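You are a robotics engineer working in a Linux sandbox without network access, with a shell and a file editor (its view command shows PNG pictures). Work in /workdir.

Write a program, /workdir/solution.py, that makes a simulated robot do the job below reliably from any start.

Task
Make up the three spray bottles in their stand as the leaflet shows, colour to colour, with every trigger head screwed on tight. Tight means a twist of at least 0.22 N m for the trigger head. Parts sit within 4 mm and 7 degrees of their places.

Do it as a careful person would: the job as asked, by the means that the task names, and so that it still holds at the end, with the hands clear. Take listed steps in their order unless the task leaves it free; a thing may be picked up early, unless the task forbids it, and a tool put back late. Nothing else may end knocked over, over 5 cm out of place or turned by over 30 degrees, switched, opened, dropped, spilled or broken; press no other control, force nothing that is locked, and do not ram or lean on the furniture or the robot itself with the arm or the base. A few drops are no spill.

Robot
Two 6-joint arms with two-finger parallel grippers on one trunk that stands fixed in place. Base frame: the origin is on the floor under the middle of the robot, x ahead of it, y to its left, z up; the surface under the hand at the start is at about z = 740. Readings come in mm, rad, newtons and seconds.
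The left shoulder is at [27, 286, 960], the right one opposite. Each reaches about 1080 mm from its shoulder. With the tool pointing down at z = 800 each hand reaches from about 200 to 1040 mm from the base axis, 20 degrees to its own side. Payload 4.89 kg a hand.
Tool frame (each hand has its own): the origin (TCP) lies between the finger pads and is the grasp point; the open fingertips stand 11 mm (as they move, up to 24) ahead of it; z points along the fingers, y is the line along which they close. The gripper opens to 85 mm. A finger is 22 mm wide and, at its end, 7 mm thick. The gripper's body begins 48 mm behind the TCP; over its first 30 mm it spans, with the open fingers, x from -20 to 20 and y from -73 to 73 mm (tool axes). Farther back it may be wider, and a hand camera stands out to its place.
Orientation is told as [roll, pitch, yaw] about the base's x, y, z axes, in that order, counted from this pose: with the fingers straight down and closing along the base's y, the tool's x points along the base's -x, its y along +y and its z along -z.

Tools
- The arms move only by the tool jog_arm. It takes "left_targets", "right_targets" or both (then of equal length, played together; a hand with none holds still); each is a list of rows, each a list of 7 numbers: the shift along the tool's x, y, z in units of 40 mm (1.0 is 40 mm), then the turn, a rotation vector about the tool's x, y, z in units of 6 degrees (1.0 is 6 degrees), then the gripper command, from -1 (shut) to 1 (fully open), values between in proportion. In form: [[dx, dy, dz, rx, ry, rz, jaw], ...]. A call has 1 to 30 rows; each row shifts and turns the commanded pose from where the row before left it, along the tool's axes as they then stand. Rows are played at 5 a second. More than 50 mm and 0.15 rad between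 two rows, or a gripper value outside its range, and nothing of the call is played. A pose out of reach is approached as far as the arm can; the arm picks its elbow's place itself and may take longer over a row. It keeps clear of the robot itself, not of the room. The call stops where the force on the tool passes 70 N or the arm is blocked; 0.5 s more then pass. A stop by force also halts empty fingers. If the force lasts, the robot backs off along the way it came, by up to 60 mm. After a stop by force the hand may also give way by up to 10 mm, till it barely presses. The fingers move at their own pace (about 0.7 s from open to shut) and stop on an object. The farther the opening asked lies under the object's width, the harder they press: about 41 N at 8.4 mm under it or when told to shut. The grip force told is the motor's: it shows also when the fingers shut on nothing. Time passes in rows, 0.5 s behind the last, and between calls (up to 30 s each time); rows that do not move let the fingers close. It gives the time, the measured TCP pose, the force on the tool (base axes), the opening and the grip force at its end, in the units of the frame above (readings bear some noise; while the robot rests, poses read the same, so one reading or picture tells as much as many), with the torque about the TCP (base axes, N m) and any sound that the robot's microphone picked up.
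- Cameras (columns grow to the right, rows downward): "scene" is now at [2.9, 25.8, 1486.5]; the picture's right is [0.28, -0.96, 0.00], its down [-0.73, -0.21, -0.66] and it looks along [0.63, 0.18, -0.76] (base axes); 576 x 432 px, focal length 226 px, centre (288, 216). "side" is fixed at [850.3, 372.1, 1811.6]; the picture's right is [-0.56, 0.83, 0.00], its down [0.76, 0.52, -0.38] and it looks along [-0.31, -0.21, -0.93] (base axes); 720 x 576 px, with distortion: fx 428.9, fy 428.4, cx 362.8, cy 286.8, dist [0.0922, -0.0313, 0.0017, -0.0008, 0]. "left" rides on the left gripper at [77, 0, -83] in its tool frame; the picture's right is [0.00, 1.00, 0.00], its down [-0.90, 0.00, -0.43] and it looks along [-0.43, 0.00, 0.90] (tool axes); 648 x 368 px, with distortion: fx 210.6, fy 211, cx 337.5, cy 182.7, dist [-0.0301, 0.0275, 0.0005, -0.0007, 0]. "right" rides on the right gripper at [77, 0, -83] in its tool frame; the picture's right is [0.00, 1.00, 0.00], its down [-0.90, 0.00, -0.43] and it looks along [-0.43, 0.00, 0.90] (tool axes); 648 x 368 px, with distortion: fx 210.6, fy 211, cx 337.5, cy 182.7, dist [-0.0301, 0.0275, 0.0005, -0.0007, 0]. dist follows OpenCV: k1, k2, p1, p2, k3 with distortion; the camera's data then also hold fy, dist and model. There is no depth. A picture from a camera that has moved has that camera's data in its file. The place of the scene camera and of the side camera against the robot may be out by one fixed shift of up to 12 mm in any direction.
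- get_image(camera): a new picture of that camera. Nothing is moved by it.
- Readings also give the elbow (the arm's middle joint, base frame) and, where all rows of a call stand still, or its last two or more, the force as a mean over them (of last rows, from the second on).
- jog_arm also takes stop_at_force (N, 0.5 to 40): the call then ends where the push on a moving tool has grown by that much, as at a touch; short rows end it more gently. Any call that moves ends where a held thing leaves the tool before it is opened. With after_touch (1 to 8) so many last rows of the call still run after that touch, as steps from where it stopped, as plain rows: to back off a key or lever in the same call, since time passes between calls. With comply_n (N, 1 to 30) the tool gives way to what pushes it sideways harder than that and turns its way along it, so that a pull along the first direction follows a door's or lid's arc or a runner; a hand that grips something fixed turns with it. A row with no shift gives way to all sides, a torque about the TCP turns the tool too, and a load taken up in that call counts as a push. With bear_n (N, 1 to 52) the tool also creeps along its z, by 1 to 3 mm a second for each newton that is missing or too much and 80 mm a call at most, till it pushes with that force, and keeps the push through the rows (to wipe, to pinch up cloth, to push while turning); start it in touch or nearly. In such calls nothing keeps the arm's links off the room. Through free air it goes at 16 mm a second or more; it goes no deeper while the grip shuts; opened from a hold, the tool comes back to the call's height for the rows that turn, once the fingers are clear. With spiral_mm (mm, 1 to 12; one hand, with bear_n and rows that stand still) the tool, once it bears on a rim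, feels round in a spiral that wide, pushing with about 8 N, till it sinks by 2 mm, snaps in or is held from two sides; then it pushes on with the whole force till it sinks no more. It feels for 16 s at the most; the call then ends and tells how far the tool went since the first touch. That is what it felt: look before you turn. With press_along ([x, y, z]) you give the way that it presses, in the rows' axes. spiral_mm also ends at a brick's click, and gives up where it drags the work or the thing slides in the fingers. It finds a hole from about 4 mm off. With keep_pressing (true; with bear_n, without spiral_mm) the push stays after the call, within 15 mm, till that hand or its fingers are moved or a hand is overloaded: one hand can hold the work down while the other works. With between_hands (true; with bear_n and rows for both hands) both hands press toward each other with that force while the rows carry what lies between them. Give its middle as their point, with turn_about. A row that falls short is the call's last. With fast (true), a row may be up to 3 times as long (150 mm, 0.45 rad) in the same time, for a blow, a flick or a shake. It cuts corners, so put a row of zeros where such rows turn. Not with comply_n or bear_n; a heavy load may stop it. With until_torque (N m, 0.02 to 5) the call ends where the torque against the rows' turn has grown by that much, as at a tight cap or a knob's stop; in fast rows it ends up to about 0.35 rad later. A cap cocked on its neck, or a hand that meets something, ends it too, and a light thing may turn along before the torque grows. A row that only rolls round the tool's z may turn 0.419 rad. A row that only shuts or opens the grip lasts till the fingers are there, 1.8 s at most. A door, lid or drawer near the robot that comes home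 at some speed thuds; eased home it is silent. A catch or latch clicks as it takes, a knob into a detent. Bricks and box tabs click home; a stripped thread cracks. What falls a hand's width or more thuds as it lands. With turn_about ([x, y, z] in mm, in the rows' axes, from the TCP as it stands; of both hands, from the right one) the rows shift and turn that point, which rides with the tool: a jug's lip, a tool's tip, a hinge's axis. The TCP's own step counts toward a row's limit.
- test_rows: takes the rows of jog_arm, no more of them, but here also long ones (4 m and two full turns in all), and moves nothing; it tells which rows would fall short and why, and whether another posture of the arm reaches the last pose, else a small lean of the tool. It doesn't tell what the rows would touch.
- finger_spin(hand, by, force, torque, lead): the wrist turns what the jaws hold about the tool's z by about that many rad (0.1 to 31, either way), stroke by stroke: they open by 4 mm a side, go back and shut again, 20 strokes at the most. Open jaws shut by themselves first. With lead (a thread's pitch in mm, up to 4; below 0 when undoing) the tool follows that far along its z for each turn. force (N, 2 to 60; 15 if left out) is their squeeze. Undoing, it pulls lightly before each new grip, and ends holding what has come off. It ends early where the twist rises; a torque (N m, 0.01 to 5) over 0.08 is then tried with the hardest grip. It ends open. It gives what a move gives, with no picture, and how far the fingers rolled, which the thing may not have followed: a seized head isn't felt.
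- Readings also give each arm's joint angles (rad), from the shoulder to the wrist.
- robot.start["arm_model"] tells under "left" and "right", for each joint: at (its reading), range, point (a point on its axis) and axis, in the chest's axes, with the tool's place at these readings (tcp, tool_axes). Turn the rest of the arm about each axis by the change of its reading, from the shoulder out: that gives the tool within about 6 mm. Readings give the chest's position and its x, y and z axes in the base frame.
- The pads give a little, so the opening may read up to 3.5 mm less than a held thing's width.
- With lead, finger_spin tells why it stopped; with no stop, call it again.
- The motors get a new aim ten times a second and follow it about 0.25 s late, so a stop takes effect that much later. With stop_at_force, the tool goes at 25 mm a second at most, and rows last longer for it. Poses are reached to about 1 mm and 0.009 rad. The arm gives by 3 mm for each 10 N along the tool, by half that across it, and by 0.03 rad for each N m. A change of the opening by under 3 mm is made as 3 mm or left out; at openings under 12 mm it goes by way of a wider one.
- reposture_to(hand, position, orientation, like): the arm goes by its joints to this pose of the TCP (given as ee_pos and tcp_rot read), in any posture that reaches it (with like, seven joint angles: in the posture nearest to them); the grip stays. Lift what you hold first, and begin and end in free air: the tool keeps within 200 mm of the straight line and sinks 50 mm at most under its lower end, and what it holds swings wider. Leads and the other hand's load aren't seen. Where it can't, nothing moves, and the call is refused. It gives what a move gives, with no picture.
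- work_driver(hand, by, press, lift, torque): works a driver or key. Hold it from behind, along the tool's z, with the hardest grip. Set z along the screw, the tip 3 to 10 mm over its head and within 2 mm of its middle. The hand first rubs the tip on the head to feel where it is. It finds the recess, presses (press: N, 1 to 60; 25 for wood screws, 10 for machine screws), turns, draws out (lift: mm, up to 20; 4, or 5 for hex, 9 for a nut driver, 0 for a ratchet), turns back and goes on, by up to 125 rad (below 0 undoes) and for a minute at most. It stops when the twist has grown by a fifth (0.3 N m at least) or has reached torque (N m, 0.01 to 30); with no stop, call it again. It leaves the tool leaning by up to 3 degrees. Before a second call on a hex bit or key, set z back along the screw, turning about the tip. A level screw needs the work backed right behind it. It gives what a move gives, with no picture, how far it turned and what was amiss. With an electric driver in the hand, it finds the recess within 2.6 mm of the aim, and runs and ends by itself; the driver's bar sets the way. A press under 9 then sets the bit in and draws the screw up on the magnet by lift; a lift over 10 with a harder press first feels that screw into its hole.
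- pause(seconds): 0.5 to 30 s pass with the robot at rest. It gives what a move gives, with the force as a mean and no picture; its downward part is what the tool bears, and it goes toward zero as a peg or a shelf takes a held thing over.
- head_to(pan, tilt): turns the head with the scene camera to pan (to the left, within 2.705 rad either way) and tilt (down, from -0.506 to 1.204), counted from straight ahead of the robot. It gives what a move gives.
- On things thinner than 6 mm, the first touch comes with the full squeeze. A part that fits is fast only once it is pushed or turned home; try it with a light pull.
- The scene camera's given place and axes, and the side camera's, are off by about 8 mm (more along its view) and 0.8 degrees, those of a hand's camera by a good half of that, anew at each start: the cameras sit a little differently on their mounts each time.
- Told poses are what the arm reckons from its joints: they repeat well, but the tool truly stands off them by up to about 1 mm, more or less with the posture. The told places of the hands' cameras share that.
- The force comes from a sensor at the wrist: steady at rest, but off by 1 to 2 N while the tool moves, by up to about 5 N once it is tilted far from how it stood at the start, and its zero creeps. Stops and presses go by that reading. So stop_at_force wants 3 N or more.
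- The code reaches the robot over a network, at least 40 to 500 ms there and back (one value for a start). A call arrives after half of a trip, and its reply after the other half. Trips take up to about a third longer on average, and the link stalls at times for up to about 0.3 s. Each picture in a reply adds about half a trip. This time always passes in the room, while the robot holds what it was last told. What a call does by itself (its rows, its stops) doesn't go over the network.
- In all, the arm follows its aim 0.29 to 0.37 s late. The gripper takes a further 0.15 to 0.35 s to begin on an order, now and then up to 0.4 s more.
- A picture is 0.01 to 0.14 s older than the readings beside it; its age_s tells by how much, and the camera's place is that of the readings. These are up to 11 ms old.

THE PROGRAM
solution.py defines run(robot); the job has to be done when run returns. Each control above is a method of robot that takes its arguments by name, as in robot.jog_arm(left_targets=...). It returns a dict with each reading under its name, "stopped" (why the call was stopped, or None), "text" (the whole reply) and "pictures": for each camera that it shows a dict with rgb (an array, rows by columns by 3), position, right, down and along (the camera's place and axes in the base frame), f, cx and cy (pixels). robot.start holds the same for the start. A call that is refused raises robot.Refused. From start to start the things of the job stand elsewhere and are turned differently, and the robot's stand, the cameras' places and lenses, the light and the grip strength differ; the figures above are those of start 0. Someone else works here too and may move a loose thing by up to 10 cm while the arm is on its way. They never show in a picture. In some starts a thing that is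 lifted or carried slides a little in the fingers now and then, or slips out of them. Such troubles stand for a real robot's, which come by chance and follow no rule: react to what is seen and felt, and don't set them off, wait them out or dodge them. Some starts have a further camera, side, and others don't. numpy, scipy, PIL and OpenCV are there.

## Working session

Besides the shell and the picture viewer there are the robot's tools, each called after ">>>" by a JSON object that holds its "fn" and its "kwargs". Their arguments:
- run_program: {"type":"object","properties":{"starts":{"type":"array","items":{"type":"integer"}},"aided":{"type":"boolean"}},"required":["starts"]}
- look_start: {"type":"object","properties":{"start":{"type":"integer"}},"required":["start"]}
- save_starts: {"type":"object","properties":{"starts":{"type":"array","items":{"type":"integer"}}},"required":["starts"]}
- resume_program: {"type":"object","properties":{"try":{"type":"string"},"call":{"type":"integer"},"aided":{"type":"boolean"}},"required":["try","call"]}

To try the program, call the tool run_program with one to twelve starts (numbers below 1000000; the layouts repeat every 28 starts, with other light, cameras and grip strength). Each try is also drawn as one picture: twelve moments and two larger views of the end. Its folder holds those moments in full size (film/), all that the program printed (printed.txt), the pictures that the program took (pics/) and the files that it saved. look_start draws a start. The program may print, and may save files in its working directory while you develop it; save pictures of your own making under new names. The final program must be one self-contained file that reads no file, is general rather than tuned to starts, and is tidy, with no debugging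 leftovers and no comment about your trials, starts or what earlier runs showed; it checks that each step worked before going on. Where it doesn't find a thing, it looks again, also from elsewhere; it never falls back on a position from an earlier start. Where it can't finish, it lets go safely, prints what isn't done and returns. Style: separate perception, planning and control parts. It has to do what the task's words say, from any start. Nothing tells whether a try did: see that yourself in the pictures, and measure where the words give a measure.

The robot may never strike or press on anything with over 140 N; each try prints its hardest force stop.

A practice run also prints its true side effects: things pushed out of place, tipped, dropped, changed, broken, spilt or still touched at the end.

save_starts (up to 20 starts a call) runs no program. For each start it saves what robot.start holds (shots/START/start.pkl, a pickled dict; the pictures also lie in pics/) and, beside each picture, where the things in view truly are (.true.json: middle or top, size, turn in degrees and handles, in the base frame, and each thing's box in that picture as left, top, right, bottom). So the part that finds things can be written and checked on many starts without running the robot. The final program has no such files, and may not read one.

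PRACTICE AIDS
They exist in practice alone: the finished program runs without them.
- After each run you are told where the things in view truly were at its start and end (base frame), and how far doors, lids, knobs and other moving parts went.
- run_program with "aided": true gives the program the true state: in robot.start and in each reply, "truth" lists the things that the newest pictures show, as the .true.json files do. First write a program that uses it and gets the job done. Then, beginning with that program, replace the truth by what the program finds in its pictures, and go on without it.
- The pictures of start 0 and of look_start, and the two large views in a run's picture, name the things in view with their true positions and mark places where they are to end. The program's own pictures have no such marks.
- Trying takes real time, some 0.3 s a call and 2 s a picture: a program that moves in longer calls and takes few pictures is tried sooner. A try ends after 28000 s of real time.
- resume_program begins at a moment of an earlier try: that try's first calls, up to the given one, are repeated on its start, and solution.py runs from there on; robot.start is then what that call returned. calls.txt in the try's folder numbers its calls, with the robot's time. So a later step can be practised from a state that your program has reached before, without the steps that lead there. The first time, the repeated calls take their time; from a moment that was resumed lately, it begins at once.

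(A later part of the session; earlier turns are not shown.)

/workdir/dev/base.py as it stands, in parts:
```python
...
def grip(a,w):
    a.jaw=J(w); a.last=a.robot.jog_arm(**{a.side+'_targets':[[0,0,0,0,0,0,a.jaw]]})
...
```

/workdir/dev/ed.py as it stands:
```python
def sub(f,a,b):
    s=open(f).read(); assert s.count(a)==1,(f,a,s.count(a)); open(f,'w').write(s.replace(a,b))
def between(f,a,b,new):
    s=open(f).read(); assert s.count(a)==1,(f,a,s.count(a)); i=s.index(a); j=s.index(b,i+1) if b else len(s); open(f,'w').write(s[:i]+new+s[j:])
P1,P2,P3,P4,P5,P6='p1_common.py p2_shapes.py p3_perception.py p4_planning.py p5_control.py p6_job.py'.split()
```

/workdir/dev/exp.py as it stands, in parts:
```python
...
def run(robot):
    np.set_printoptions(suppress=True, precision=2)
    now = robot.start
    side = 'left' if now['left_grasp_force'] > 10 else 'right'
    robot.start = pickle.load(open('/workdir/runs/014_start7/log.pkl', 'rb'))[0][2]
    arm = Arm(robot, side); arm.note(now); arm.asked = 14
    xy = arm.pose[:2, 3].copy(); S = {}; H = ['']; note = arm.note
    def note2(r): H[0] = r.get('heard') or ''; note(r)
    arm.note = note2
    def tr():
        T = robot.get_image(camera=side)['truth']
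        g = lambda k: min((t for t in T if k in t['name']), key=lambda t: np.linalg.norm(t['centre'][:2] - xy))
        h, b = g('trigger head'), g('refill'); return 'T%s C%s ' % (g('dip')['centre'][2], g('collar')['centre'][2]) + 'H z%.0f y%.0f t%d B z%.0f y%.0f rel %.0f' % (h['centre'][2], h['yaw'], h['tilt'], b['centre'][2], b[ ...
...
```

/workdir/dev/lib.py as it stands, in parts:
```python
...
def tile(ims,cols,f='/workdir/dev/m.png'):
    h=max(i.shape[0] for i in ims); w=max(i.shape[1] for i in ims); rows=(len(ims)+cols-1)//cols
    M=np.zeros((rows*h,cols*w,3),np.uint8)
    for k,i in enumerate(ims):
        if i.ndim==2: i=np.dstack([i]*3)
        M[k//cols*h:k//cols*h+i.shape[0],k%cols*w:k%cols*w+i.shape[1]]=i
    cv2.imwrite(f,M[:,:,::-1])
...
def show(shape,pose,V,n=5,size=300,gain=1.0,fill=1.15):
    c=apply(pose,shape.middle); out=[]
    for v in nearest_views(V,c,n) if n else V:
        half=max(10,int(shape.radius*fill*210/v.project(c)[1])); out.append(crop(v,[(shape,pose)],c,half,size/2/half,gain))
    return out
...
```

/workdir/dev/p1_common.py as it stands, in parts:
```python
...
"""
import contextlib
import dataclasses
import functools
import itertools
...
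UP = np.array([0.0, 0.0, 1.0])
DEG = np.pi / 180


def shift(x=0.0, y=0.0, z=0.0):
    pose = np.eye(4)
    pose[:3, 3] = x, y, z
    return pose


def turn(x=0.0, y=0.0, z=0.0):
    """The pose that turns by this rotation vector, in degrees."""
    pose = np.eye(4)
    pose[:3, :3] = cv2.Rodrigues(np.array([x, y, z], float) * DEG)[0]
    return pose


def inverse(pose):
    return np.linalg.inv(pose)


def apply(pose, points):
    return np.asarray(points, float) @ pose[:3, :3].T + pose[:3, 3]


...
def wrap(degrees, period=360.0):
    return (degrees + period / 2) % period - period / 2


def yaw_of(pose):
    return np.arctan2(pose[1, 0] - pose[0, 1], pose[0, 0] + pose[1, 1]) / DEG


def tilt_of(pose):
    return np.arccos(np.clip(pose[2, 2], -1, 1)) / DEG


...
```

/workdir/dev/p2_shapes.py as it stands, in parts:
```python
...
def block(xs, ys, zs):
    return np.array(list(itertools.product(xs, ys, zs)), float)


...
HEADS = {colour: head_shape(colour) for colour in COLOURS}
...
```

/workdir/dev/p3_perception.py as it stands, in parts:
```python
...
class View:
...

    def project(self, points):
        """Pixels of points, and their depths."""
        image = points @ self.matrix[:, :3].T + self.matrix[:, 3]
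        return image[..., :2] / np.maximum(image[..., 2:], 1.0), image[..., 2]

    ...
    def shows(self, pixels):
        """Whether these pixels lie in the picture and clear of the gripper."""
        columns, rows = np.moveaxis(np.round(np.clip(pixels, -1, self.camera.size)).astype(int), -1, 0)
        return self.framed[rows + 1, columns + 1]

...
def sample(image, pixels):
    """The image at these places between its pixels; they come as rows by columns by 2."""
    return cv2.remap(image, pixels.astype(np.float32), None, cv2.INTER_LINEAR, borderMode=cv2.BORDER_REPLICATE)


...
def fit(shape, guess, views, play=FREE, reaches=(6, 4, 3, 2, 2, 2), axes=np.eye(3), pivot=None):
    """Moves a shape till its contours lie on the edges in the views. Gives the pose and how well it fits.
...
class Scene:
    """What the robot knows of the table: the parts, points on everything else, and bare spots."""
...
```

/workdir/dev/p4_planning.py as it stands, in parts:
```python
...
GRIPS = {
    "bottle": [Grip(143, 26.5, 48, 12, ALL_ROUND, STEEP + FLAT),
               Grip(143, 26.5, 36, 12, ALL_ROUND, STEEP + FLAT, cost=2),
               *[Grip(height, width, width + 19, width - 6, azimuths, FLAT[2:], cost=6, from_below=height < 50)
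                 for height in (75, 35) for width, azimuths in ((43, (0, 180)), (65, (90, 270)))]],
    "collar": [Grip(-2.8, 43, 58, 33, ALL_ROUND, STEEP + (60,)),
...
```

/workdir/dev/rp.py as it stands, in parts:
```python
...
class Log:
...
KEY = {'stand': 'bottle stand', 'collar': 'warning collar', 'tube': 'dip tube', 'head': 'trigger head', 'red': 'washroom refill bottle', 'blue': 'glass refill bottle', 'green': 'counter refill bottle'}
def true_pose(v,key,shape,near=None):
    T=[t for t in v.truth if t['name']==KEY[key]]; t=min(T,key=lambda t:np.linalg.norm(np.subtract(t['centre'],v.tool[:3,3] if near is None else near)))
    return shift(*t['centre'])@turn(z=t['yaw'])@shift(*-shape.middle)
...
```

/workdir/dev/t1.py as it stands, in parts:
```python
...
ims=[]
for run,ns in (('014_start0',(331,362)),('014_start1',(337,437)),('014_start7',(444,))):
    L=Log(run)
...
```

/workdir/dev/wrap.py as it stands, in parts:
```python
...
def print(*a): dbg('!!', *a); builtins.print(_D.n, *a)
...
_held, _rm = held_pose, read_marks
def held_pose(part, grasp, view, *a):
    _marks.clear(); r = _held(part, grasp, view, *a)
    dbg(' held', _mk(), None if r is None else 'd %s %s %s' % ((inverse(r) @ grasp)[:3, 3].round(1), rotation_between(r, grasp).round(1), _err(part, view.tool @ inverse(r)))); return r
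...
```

View /workdir/dev/m.png

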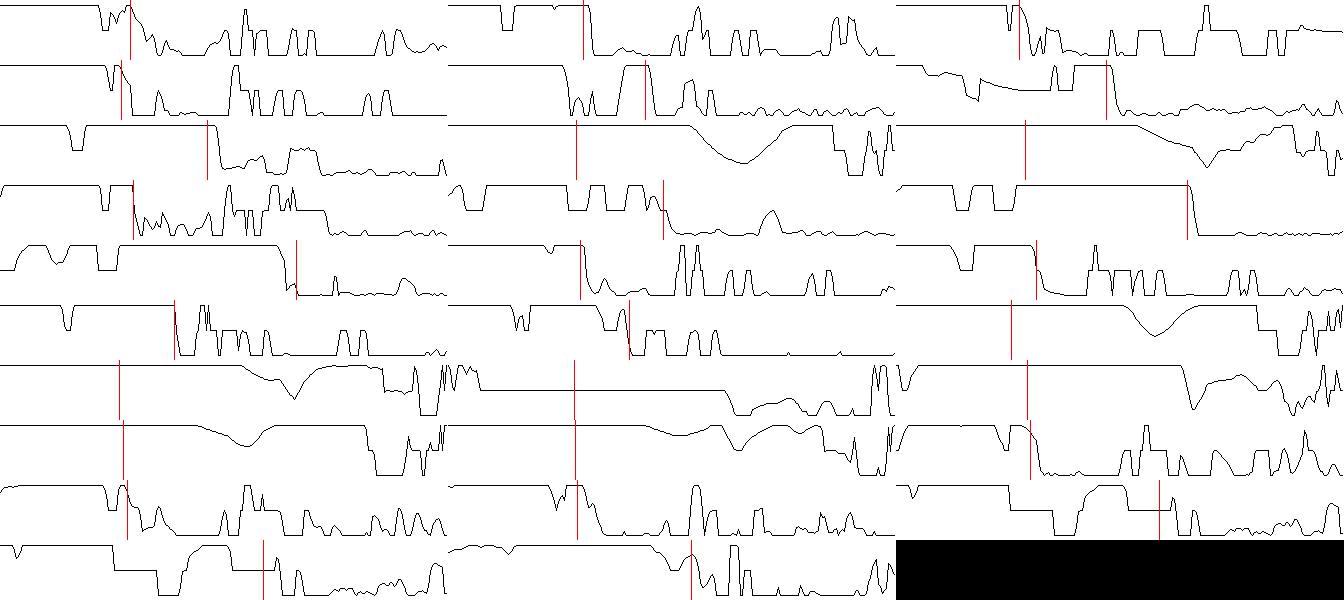

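```bash
cd /workdir/dev && python - <<'E'
from ed import *
between(P3,'def held_pose(',None,'''def slid(x=0.0, z=0.0, angle=0.0):
    """How a part moves in the tool's frame when it slides between the pads and swings about their middle."""
    return shift(x, 0, PINCH + z) @ turn(y=angle) @ shift(z=-PINCH)


def tube_grasp(grasp, views):
    """The tool's pose in the frame of the tube that it holds, going by where the thin rod ends in the views."""
    angles = np.arange(-16, 40, 0.25)
    tips = np.array([(slid(angle=angle + 1) @ inverse(grasp))[:3, 3] for angle in angles])
    ridges = []
    for view in views:
        pixels, depths = view.project(apply(view.tool, tips))
        if not view.shows(pixels[np.abs(angles) < 8]).all():
            return grasp
        lines = pixels + block(np.arange(-3, 3.1, 0.5), (0,), (0,))[:, None, :2]
        aside = (2.8 * view.camera.lens[0, 0] / depths + 2.5)[:, None] * (1, 0)
        smooth = np.log(cv2.GaussianBlur(view.rgb, (0, 0), 0.7) + 0.05)
        left, middle, right = (sample(smooth, lines + side * aside) for side in (-1, 0, 1))
        contrast = np.sqrt(np.maximum(((middle - left) * (middle - right)).sum(-1), 0))
        ridges.append(np.clip(contrast / 0.16, 0, 1) * np.clip(2 - np.ptp(middle, axis=-1) / 0.2, 0, 1))
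    evidence = np.cumsum(0.8 * np.min(ridges, 0) + 0.3 * np.max(ridges, 0) - 0.32, axis=1).max(0)
    angle = angles[evidence.argmax()]
    return grasp @ inverse(slid(angle=angle)) if evidence.max() > 12 and abs(angle) > 1.2 else grasp


def held_grasp(part, grasp, views, squash):
    """The tool's pose in the frame of the part that it holds: as it was, unless the views plainly show a slide.

    The squash is the share of its width that the fingers leave to the part.
    """
    if part.kind == "tube":
        return tube_grasp(grasp, views)
    views = [view.from_tool() for view in views]
    pressed = np.diag([1, squash, 1, 1])

    def trial(slide, play):
        guess = slide @ inverse(grasp)
        pose, mark = fit(part.shape, pressed @ guess, views, play, (8, 6, 4, 3, 2, 2, 2), pivot=(0, 0, PINCH))
        return inverse(pose @ inverse(pressed @ guess) @ guess), mark

    kept, mark = trial(slid(), (0.2, 0.2, 0.2, 0.1, 0.2, 0.3))
    slides = [slid(x, z, angle) for x, z in ((0, 0), (0, 6), (-6, 0), (6, 0)) for angle in (0, -10, 10)]
    moved, better = max((trial(slide, (2, 0.3, 3, 0.3, 4, 0.5)) for slide in slides), key=lambda result: result[1])
    return moved if better > max(mark + 0.12, Scene.GOOD[part.kind]) else kept
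''')
sub(P3,'''    def project(self, points):''','''    def from_tool(self):
        """The same picture, with all poses told in the tool's frame."""
        view = copy.copy(self)
        view.tool, view.pose, view.matrix = np.eye(4), inverse(self.tool) @ self.pose, self.matrix @ self.tool
        view.eye = view.pose[:3, 3]
        return view

    def project(self, points):''')
sub(P1,'import contextlib\n','import contextlib\nimport copy\n')
sub(P1,'DEG = np.pi / 180\n','DEG = np.pi / 180\nPINCH = 16.0\n')
E
cat > t.py <<'E'
from rp import *
import builtins
_fit=fit; M=[]
import lib
def fit2(*a,**k):
    r=_fit(*a,**k); M.append(r); return r
lib.fit=fit2
for run in ('014_start0','014_start1','014_start3','014_start7'):
    L=Log(run); D=open(L.dir+'/dbg.txt').read().split('\n'); S=Scene()
    for l in D:
        w=l.split()
        if 'PICK' in l:
            name=l.split('PICK ')[1].split(' left')[0].split(' right')[0]; part=next(p for p in S.parts if p.name==name); lean=float(l.split(' L')[1].split()[0]); gi=int(l.split(' g')[-1][0]) if 0 else int([x for x in w if len(x)==2 and x[0]=='g'][0][1]); first=True; seat='[' not in l.split('->')[1]; n0=int(w[0])
        if ' held ' in l and (first or part.kind=='tube'):
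            first=False
            n=int(w[0]); k=L.pics.index(max(p for p in L.pics if p<=n)); V=[L.view(m) for m in L.pics[k-1:k+1]]
            if V[0].opening>V[1].opening+3: V=V[1:]
            v=V[-1]; key=KEY.get(part.kind,KEY.get(part.colour)); T=[t for t in v.truth if t['name']==key]
            if not T: continue
            t=min(T,key=lambda t:np.linalg.norm(t['centre']-apply(v.tool,(0,0,40)))); c=apply(inverse(v.tool),t['centre']); grip=GRIPS[part.kind][gi]
            ty=yaw_of(turn(z=t['yaw']))
            def d(g): return np.linalg.norm(apply(inverse(g),part.shape.middle)-c)+tilt_of(v.tool@inverse(g))+(abs(wrap(yaw_of(v.tool@inverse(g))-ty,180))/5 if part.kind in('bottle','head') else 0)
            G=min((g for g,le in zip(grip.poses,grip.leans) if le==lean),key=d)
            M.clear(); g=held_grasp(part,G,V,min((v.opening+.2)/grip.width,1) if part.kind=='bottle' else 1)
            e0=c-apply(inverse(G),part.shape.middle); e=c-apply(inverse(g),part.shape.middle)
            s=''
            if M: b=max(M[1:],key=lambda r:r[1]); s='marks %.2f %.2f best err %s'%(M[0][1],b[1],(c-apply(b[0],part.shape.middle)).round(1))
            print(run[4:],n,name,len(V),'L%d'%lean,'nom',e0.round(1),'t',t['tilt'],'->',e.round(1),s)
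E
OMP_NUM_THREADS=1 python t.py
```

```text
start0 144 red bottle 2 L0 nom [-0.7 -0.2 -1.7] t 0 -> [-0.3 -0.  -1.4] marks 0.74 0.84 best err [-0.4 -0.  -0.5]
start0 175 blue bottle 2 L0 nom [ 0.7 -0.6  0.9] t 0 -> [ 0.6 -0.1  0.6] marks 0.70 0.76 best err [ 0.9  0.1 -0.4]
start0 207 green bottle 2 L0 nom [-0.9  0.4  0.5] t 0 -> [-1.2  0.1  0.1] marks 0.44 0.55 best err [ 1.6  0.3 -4.1]
start0 237 collar 2 L15 nom [ 0.4 -0.1  1.6] t 3 -> [-0.8 -0.6 -0.8] marks 0.12 0.82 best err [-0.8 -0.6 -0.8]
start0 268 collar 2 L0 nom [-0.2  0.6  1.9] t 2 -> [ 0.4  0.5 -1.1] marks 0.61 0.82 best err [ 0.4  0.5 -1.1]
start0 301 collar 2 L0 nom [-0.7  0.3  0.9] t 2 -> [-0.8  0.4  0.7] marks 0.68 0.73 best err [-0.1  0.4 -0.5]
start0 331 tube 2 L0 nom [0.4 0.3 0.3] t 1 -> [0.4 0.3 0.3] 
start0 362 tube 2 L0 nom [ 1.4  0.7 -0.1] t 1 -> [ 1.4  0.7 -0.1] 
start0 413 tube 2 L15 nom [-1.  -0.4 -0.6] t 1 -> [-1.  -0.4 -0.6] 
start0 444 green head 2 L0 nom [ 1.6  0.3 -1.3] t 4 -> [ 1.5  0.1 -1.4] marks 0.31 0.39 best err [ 1.7  0.  -0.4]
start0 499 green head 2 L0 nom [ 2.2  0.9 -0.5] t 3 -> [ 2.   0.8 -0.5] marks 0.30 0.40 best err [2.2 0.7 0.5]
start0 568 blue head 1 L62 nom [ 2.7 -1.8 -0.7] t 1 -> [ 0.8 -2.1 -0.4] marks 0.28 0.63 best err [ 0.8 -2.1 -0.4]
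start0 597 blue head 2 L0 nom [-0.7 -0.7 -0.1] t 1 -> [-0.6 -0.8 -0.3] marks 0.68 0.73 best err [ 0.  -0.9 -1.1]
start1 150 red bottle 2 L0 nom [ 1.2 -1.1 -1.3] t 0 -> [ 2.4 -1.5 -3.9] marks 0.63 0.77 best err [ 2.4 -1.5 -3.9]
start1 182 blue bottle 2 L0 nom [ 1.4 -0.2  0.2] t 1 -> [-1.1 -0.6  1. ] marks 0.32 0.55 best err [-1.1 -0.6  1. ]
start1 213 green bottle 2 L0 nom [-0.5 -0.3  0. ] t 1 -> [-1.  -0.1 -0.1] marks 0.61 0.63 best err [-1.1 -0.  -0.6]
start1 246 collar 2 L0 nom [ 0.9 -0.3 -0.1] t 1 -> [ 0.5 -0.6 -0.5] marks 0.72 0.77 best err [ 0.8 -0.7 -1.2]
start1 276 collar 2 L0 nom [-1.4  0.8  5.1] t 3 -> [ 0.6  0.3 -1.9] marks 0.20 0.77 best err [ 0.6  0.3 -1.9]
start1 306 collar 2 L0 nom [ 0.2 -0.1  0.9] t 2 -> [-0.4 -0.4  0.5] marks 0.72 0.79 best err [ 0.2 -0.5 -0.7]
start1 337 tube 2 L0 nom [-1.2 -2.4 -0.8] t 1 -> [-1.2 -2.4 -0.8] 
start1 345 tube 2 L0 nom [12.8 -0.3 -2.2] t 22 -> [ 0.2 -0.3 -1.2] 
start1 355 tube 2 L0 nom [15.  -0.4 -2.9] t 31 -> [-0.2 -0.4 -1.6] 
start1 364 tube 2 L0 nom [14.6 -0.2 -2.2] t 31 -> [-0.6 -0.2 -0.9] 
start1 403 tube 2 L60 nom [ 0.1  0.1 -0. ] t 1 -> [ 0.1  0.1 -0. ] 
start1 407 tube 2 L60 nom [ 0.2  1.3 -0.1] t 89 -> [ 0.2  1.3 -0.1] 
start1 437 tube 2 L0 nom [1.1 0.7 0.2] t 1 -> [1.1 0.7 0.2] 
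start1 445 tube 2 L0 nom [16.2  0.1 -1.8] t 20 -> [ 1.   0.1 -0.4] 
start1 455 tube 2 L0 nom [29.8  0.2 -5.4] t 37 -> [ 0.6  0.2 -0.2] 
start1 463 tube 2 L0 nom [30.9 -0.  -5. ] t 31 -> [ 3.9 -0.  -0.6] 
start1 549 tube 2 L0 nom [ 0.8 -1.6 -1.5] t 0 -> [ 0.8 -1.6 -1.5] 
start1 557 tube 2 L0 nom [ 2.2 -1.2 -1. ] t 4 -> [ 2.2 -1.2 -1. ] 
start1 567 tube 2 L0 nom [ 8.5 -1.6 -1.5] t 7 -> [-4.4 -1.6 -0.5] 
start1 575 tube 2 L0 nom [ 9.7 -0.4 -2.1] t 8 -> [ 1.9 -0.4 -1.7] 
start1 622 tube 2 L60 nom [-2.1 -0.4  1.6] t 1 -> [-2.1 -0.4  1.6] 
start1 626 tube 2 L60 nom [-2.   0.6  0.8] t 89 -> [-2.   0.6  0.8] 
start1 824 tube 2 L60 nom [-0.6  0.3 -0.1] t 0 -> [-0.6  0.3 -0.1] 
start1 828 tube 2 L60 nom [ 0.3  1.7 -0.5] t 89 -> [ 0.3  1.7 -0.5] 
start1 857 tube 2 L60 nom [-1.  -1.   0.3] t 1 -> [-1.  -1.   0.3] 
start1 861 tube 2 L60 nom [-0.  -0.5  0.2] t 90 -> [-0.  -0.5  0.2] 
start3 145 red bottle 2 L0 nom [ 1.5  0.5 -1.8] t 0 -> [ 1.2  0.5 -1.5] marks 0.67 0.74 best err [ 1.1  0.5 -0.7]
start3 177 blue bottle 2 L0 nom [-1.1  0.4  2.5] t 0 -> [-1.7  0.5 -0.3] marks 0.25 0.44 best err [-1.7  0.5 -0.3]
start3 210 green bottle 2 L0 nom [-1.2  0.9  2.8] t 0 -> [-5.1  0.8  6.2] marks 0.47 0.72 best err [-5.1  0.8  6.2]
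start7 150 red bottle 2 L0 nom [-0.4  0.2 -0.7] t 1 -> [-0.3  0.  -0.5] marks 0.60 0.69 best err [-3.1  0.4  4.3]
start7 182 green bottle 2 L0 nom [-0.8 -0.2 -1.3] t 0 -> [-0.5  0.  -1.2] marks 0.69 0.73 best err [ 0.3  0.2 -2.1]
start7 211 blue bottle 1 L75 nom [-0.  -0.9  1.2] t 0 -> [-1.7 -0.7  3.6] marks 0.29 0.49 best err [-1.7 -0.7  3.6]
start7 240 blue bottle 2 L0 nom [-0.9 -0.5  0.4] t 1 -> [-1.1 -0.1  0.6] marks 0.48 0.54 best err [-0.9  0.1 -0.5]
start7 270 collar 2 L15 nom [-0.2 -0.7  1.7] t 4 -> [ 0.7 -0.3 -1.4] marks 0.50 0.80 best err [ 0.7 -0.3 -1.4]
start7 302 collar 2 L0 nom [-2.1 -0.6  0.1] t 0 -> [-0.7 -1.  -1.3] marks 0.70 0.82 best err [-0.7 -1.  -1.3]
start7 333 collar 2 L0 nom [ 2.  -0.2  1.2] t 3 -> [ 1.5 -0.7 -1.1] marks 0.57 0.79 best err [ 1.5 -0.7 -1.1]
start7 364 tube 2 L0 nom [ 1.3  0.4 -0.8] t 1 -> [ 1.3  0.4 -0.8] 
start7 395 tube 2 L0 nom [-0.1 -0.3 -0.8] t 1 -> [-0.1 -0.3 -0.8] 
start7 426 tube 2 L0 nom [ 0.3  0.5 -0.4] t 1 -> [-1.6  0.5 -0.4] 
start7 434 tube 2 L0 nom [24.6 -2.  -4.7] t 29 -> [-1.4 -2.  -0.6] 
start7 437 tube 2 L0 nom [24.6 -2.  -4.7] t 29 -> [-1.4 -2.  -0.6] 
start7 444 tube 2 L0 nom [21.1 -2.  -3.7] t 11 -> [-7.1 -2.   1.1] 
start7 479 green head 2 L0 nom [ 0.2 -0.5 -1. ] t 3 -> [ 0.4 -0.4 -1. ] marks 0.37 0.39 best err [ 0.5 -0.4 -1.6]
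start7 528 red head 1 L85 nom [ 0.2 -0.9  0.1] t 87 -> [ 0.3 -0.7  0.2] marks 0.50 0.53 best err [ 0.2 -0.8  0.4]
start7 559 red head 1 L73 nom [34.5 -0.8  0.6] t 93 -> [34.5 -0.8  0.6] marks 0.07 0.14 best err [27.9 -0.8  1.1]
start7 589 red head 1 L62 nom [-0.5 -1.3 -0.2] t 0 -> [-0.1 -1.2 -0. ] marks 0.46 0.56 best err [ 0.5 -1.5 -1.2]
start7 620 red head 2 L0 nom [ 0.7  0.2 -1. ] t 1 -> [ 0.6 -0.1 -2.6] marks 0.35 0.55 best err [ 0.6 -0.1 -2.6]
start7 675 blue head 1 L85 nom [-0.9  0.4  0.6] t 86 -> [-1.1  0.4  0.4] marks 0.30 0.32 best err [-1.   0.3  0.1]
start7 707 blue head 1 L85 nom [ 0.3 -2.3  0.1] t 88 -> [ 0.2 -2.4 -0.1] marks 0.45 0.52 best err [ 0.2 -2.4 -0.8]
start7 735 blue head 1 L73 nom [-34.2   1.6   1.2] t 95 -> [-34.2   1.6   1.2] marks 0.03 0.04 best err [-41.5   1.5  -1.1]
start7 762 blue head 1 L62 nom [29.5 -1.9  0.4] t 94 -> [29.6 -1.9  0.5] marks 0.05 0.13 best err [36.4 -2.  -1.3]
start7 790 blue head 1 L62 nom [ 0.8 -1.2 -0.9] t 0 -> [-0.3 -1.7 -2.2] marks 0.36 0.52 best err [-0.3 -1.7 -2.2]
start7 817 blue head 1 L15 nom [-1.8  0.8  0.9] t 2 -> [ 0.   0.4 -2.2] marks 0.32 0.53 best err [ 0.   0.4 -2.2]
start7 846 blue head 1 L15 nom [-0.4  0.3 -0.7] t 1 -> [ 0.4  0.4 -1.5] marks 0.53 0.69 best err [ 0.4  0.4 -1.5]
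start7 876 blue head 1 L15 nom [-2.2 -0.9 -0.7] t 2 -> [ 0.1 -0.9 -2.2] marks 0.54 0.69 best err [ 0.1 -0.9 -2.2]
start7 905 blue head 1 L30 nom [-3.2  0.7  0.1] t 3 -> [-3.   0.6  0.2] marks 0.34 0.45 best err [ 0.2  0.4 -3.1]
start7 933 blue head 1 L15 nom [-2.4 -0.5 -1.1] t 1 -> [-0.4 -0.4 -1.9] marks 0.51 0.70 best err [-0.4 -0.4 -1.9]
start7 963 blue head 1 L15 nom [-1.6  0.1  0.3] t 2 -> [-1.5  0.1  0.3] marks 0.61 0.68 best err [-0.2  0.1 -1.2]
```

```bash
cd /workdir/dev && python - <<'E'
from ed import *
sub(P3,'''    slides = [slid(x, z, angle) for x, z in ((0, 0), (0, 6), (-6, 0), (6, 0)) for angle in (0, -10, 10)]
    moved, better = max((trial(slide, (2, 0.3, 3, 0.3, 4, 0.5)) for slide in slides), key=lambda result: result[1])
''','''    sideways = 0.2 if part.kind == "bottle" else 2
    slides = [slid(x, z, angle) for x, z in ((0, 0), (0, 6), (-3 * sideways, 0), (3 * sideways, 0)) for angle in (0, -8, 8)]
    moved, better = max((trial(slide, (sideways, 0.3, 3, 0.3, 4, 0.5)) for slide in slides), key=lambda result: result[1])
''')
E
OMP_NUM_THREADS=1 python t.py | grep bottle; cp t.py t_held.py; cat > t.py <<'E'
from rp import *
ims=[]
L=Log('014_start0')
for n,c in ((427,'green'),(434,'green'),(444,'green'),(580,'blue'),(587,'blue'),(597,'blue')):
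    v=L.view(n); P=true_pose(v,'head',HEADS[c],near=None if n not in(427,580) else (541,-97,782) if n==427 else (487,343,774)); ims+=show(HEADS[c],P,[v],0,380)
L=Log('014_start7')
for n,c in ((479,'green'),(620,'red')):
    v=L.view(n); P=true_pose(v,'head',HEADS[c]); ims+=show(HEADS[c],P,[v],0,380)
tile(ims,4)
E
OMP_NUM_THREADS=1 python t.py
```

```text
start0 144 red bottle 2 L0 nom [-0.7 -0.2 -1.7] t 0 -> [-0.3 -0.  -1.4] marks 0.74 0.84 best err [-0.5 -0.  -0.4]
start0 175 blue bottle 2 L0 nom [ 0.7 -0.6  0.9] t 0 -> [ 0.6 -0.1  0.6] marks 0.70 0.76 best err [ 0.9  0.1 -0.4]
start0 207 green bottle 2 L0 nom [-0.9  0.4  0.5] t 0 -> [-1.2  0.1  0.1] marks 0.44 0.53 best err [-0.6  0.1 -1.3]
start1 150 red bottle 2 L0 nom [ 1.2 -1.1 -1.3] t 0 -> [ 0.8 -1.4 -1.4] marks 0.63 0.69 best err [ 1.2 -1.5 -2.1]
start1 182 blue bottle 2 L0 nom [ 1.4 -0.2  0.2] t 1 -> [ 0.8 -0.7 -2. ] marks 0.32 0.51 best err [ 0.8 -0.7 -2. ]
start1 213 green bottle 2 L0 nom [-0.5 -0.3  0. ] t 1 -> [-1.  -0.1 -0.1] marks 0.61 0.63 best err [-1.3 -0.  -0.3]
start3 145 red bottle 2 L0 nom [ 1.5  0.5 -1.8] t 0 -> [ 1.2  0.5 -1.5] marks 0.67 0.74 best err [ 0.9  0.5 -0.5]
start3 177 blue bottle 2 L0 nom [-1.1  0.4  2.5] t 0 -> [-1.3  0.3  2.5] marks 0.25 0.42 best err [-1.2  0.6 -1. ]
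start3 210 green bottle 2 L0 nom [-1.2  0.9  2.8] t 0 -> [-2.   0.8  1.4] marks 0.47 0.61 best err [-2.   0.8  1.4]
start7 150 red bottle 2 L0 nom [-0.4  0.2 -0.7] t 1 -> [-0.3  0.  -0.5] marks 0.60 0.64 best err [-0.9  0.2  0.6]
start7 182 green bottle 2 L0 nom [-0.8 -0.2 -1.3] t 0 -> [-0.5  0.  -1.2] marks 0.69 0.73 best err [-0.1  0.2 -1.7]
start7 211 blue bottle 1 L75 nom [-0.  -0.9  1.2] t 0 -> [-0.7 -0.7  3.5] marks 0.29 0.48 best err [-0.7 -0.7  3.5]
start7 240 blue bottle 2 L0 nom [-0.9 -0.5  0.4] t 1 -> [-1.1 -0.1  0.6] marks 0.48 0.54 best err [-1.3  0.1  0.1]
```

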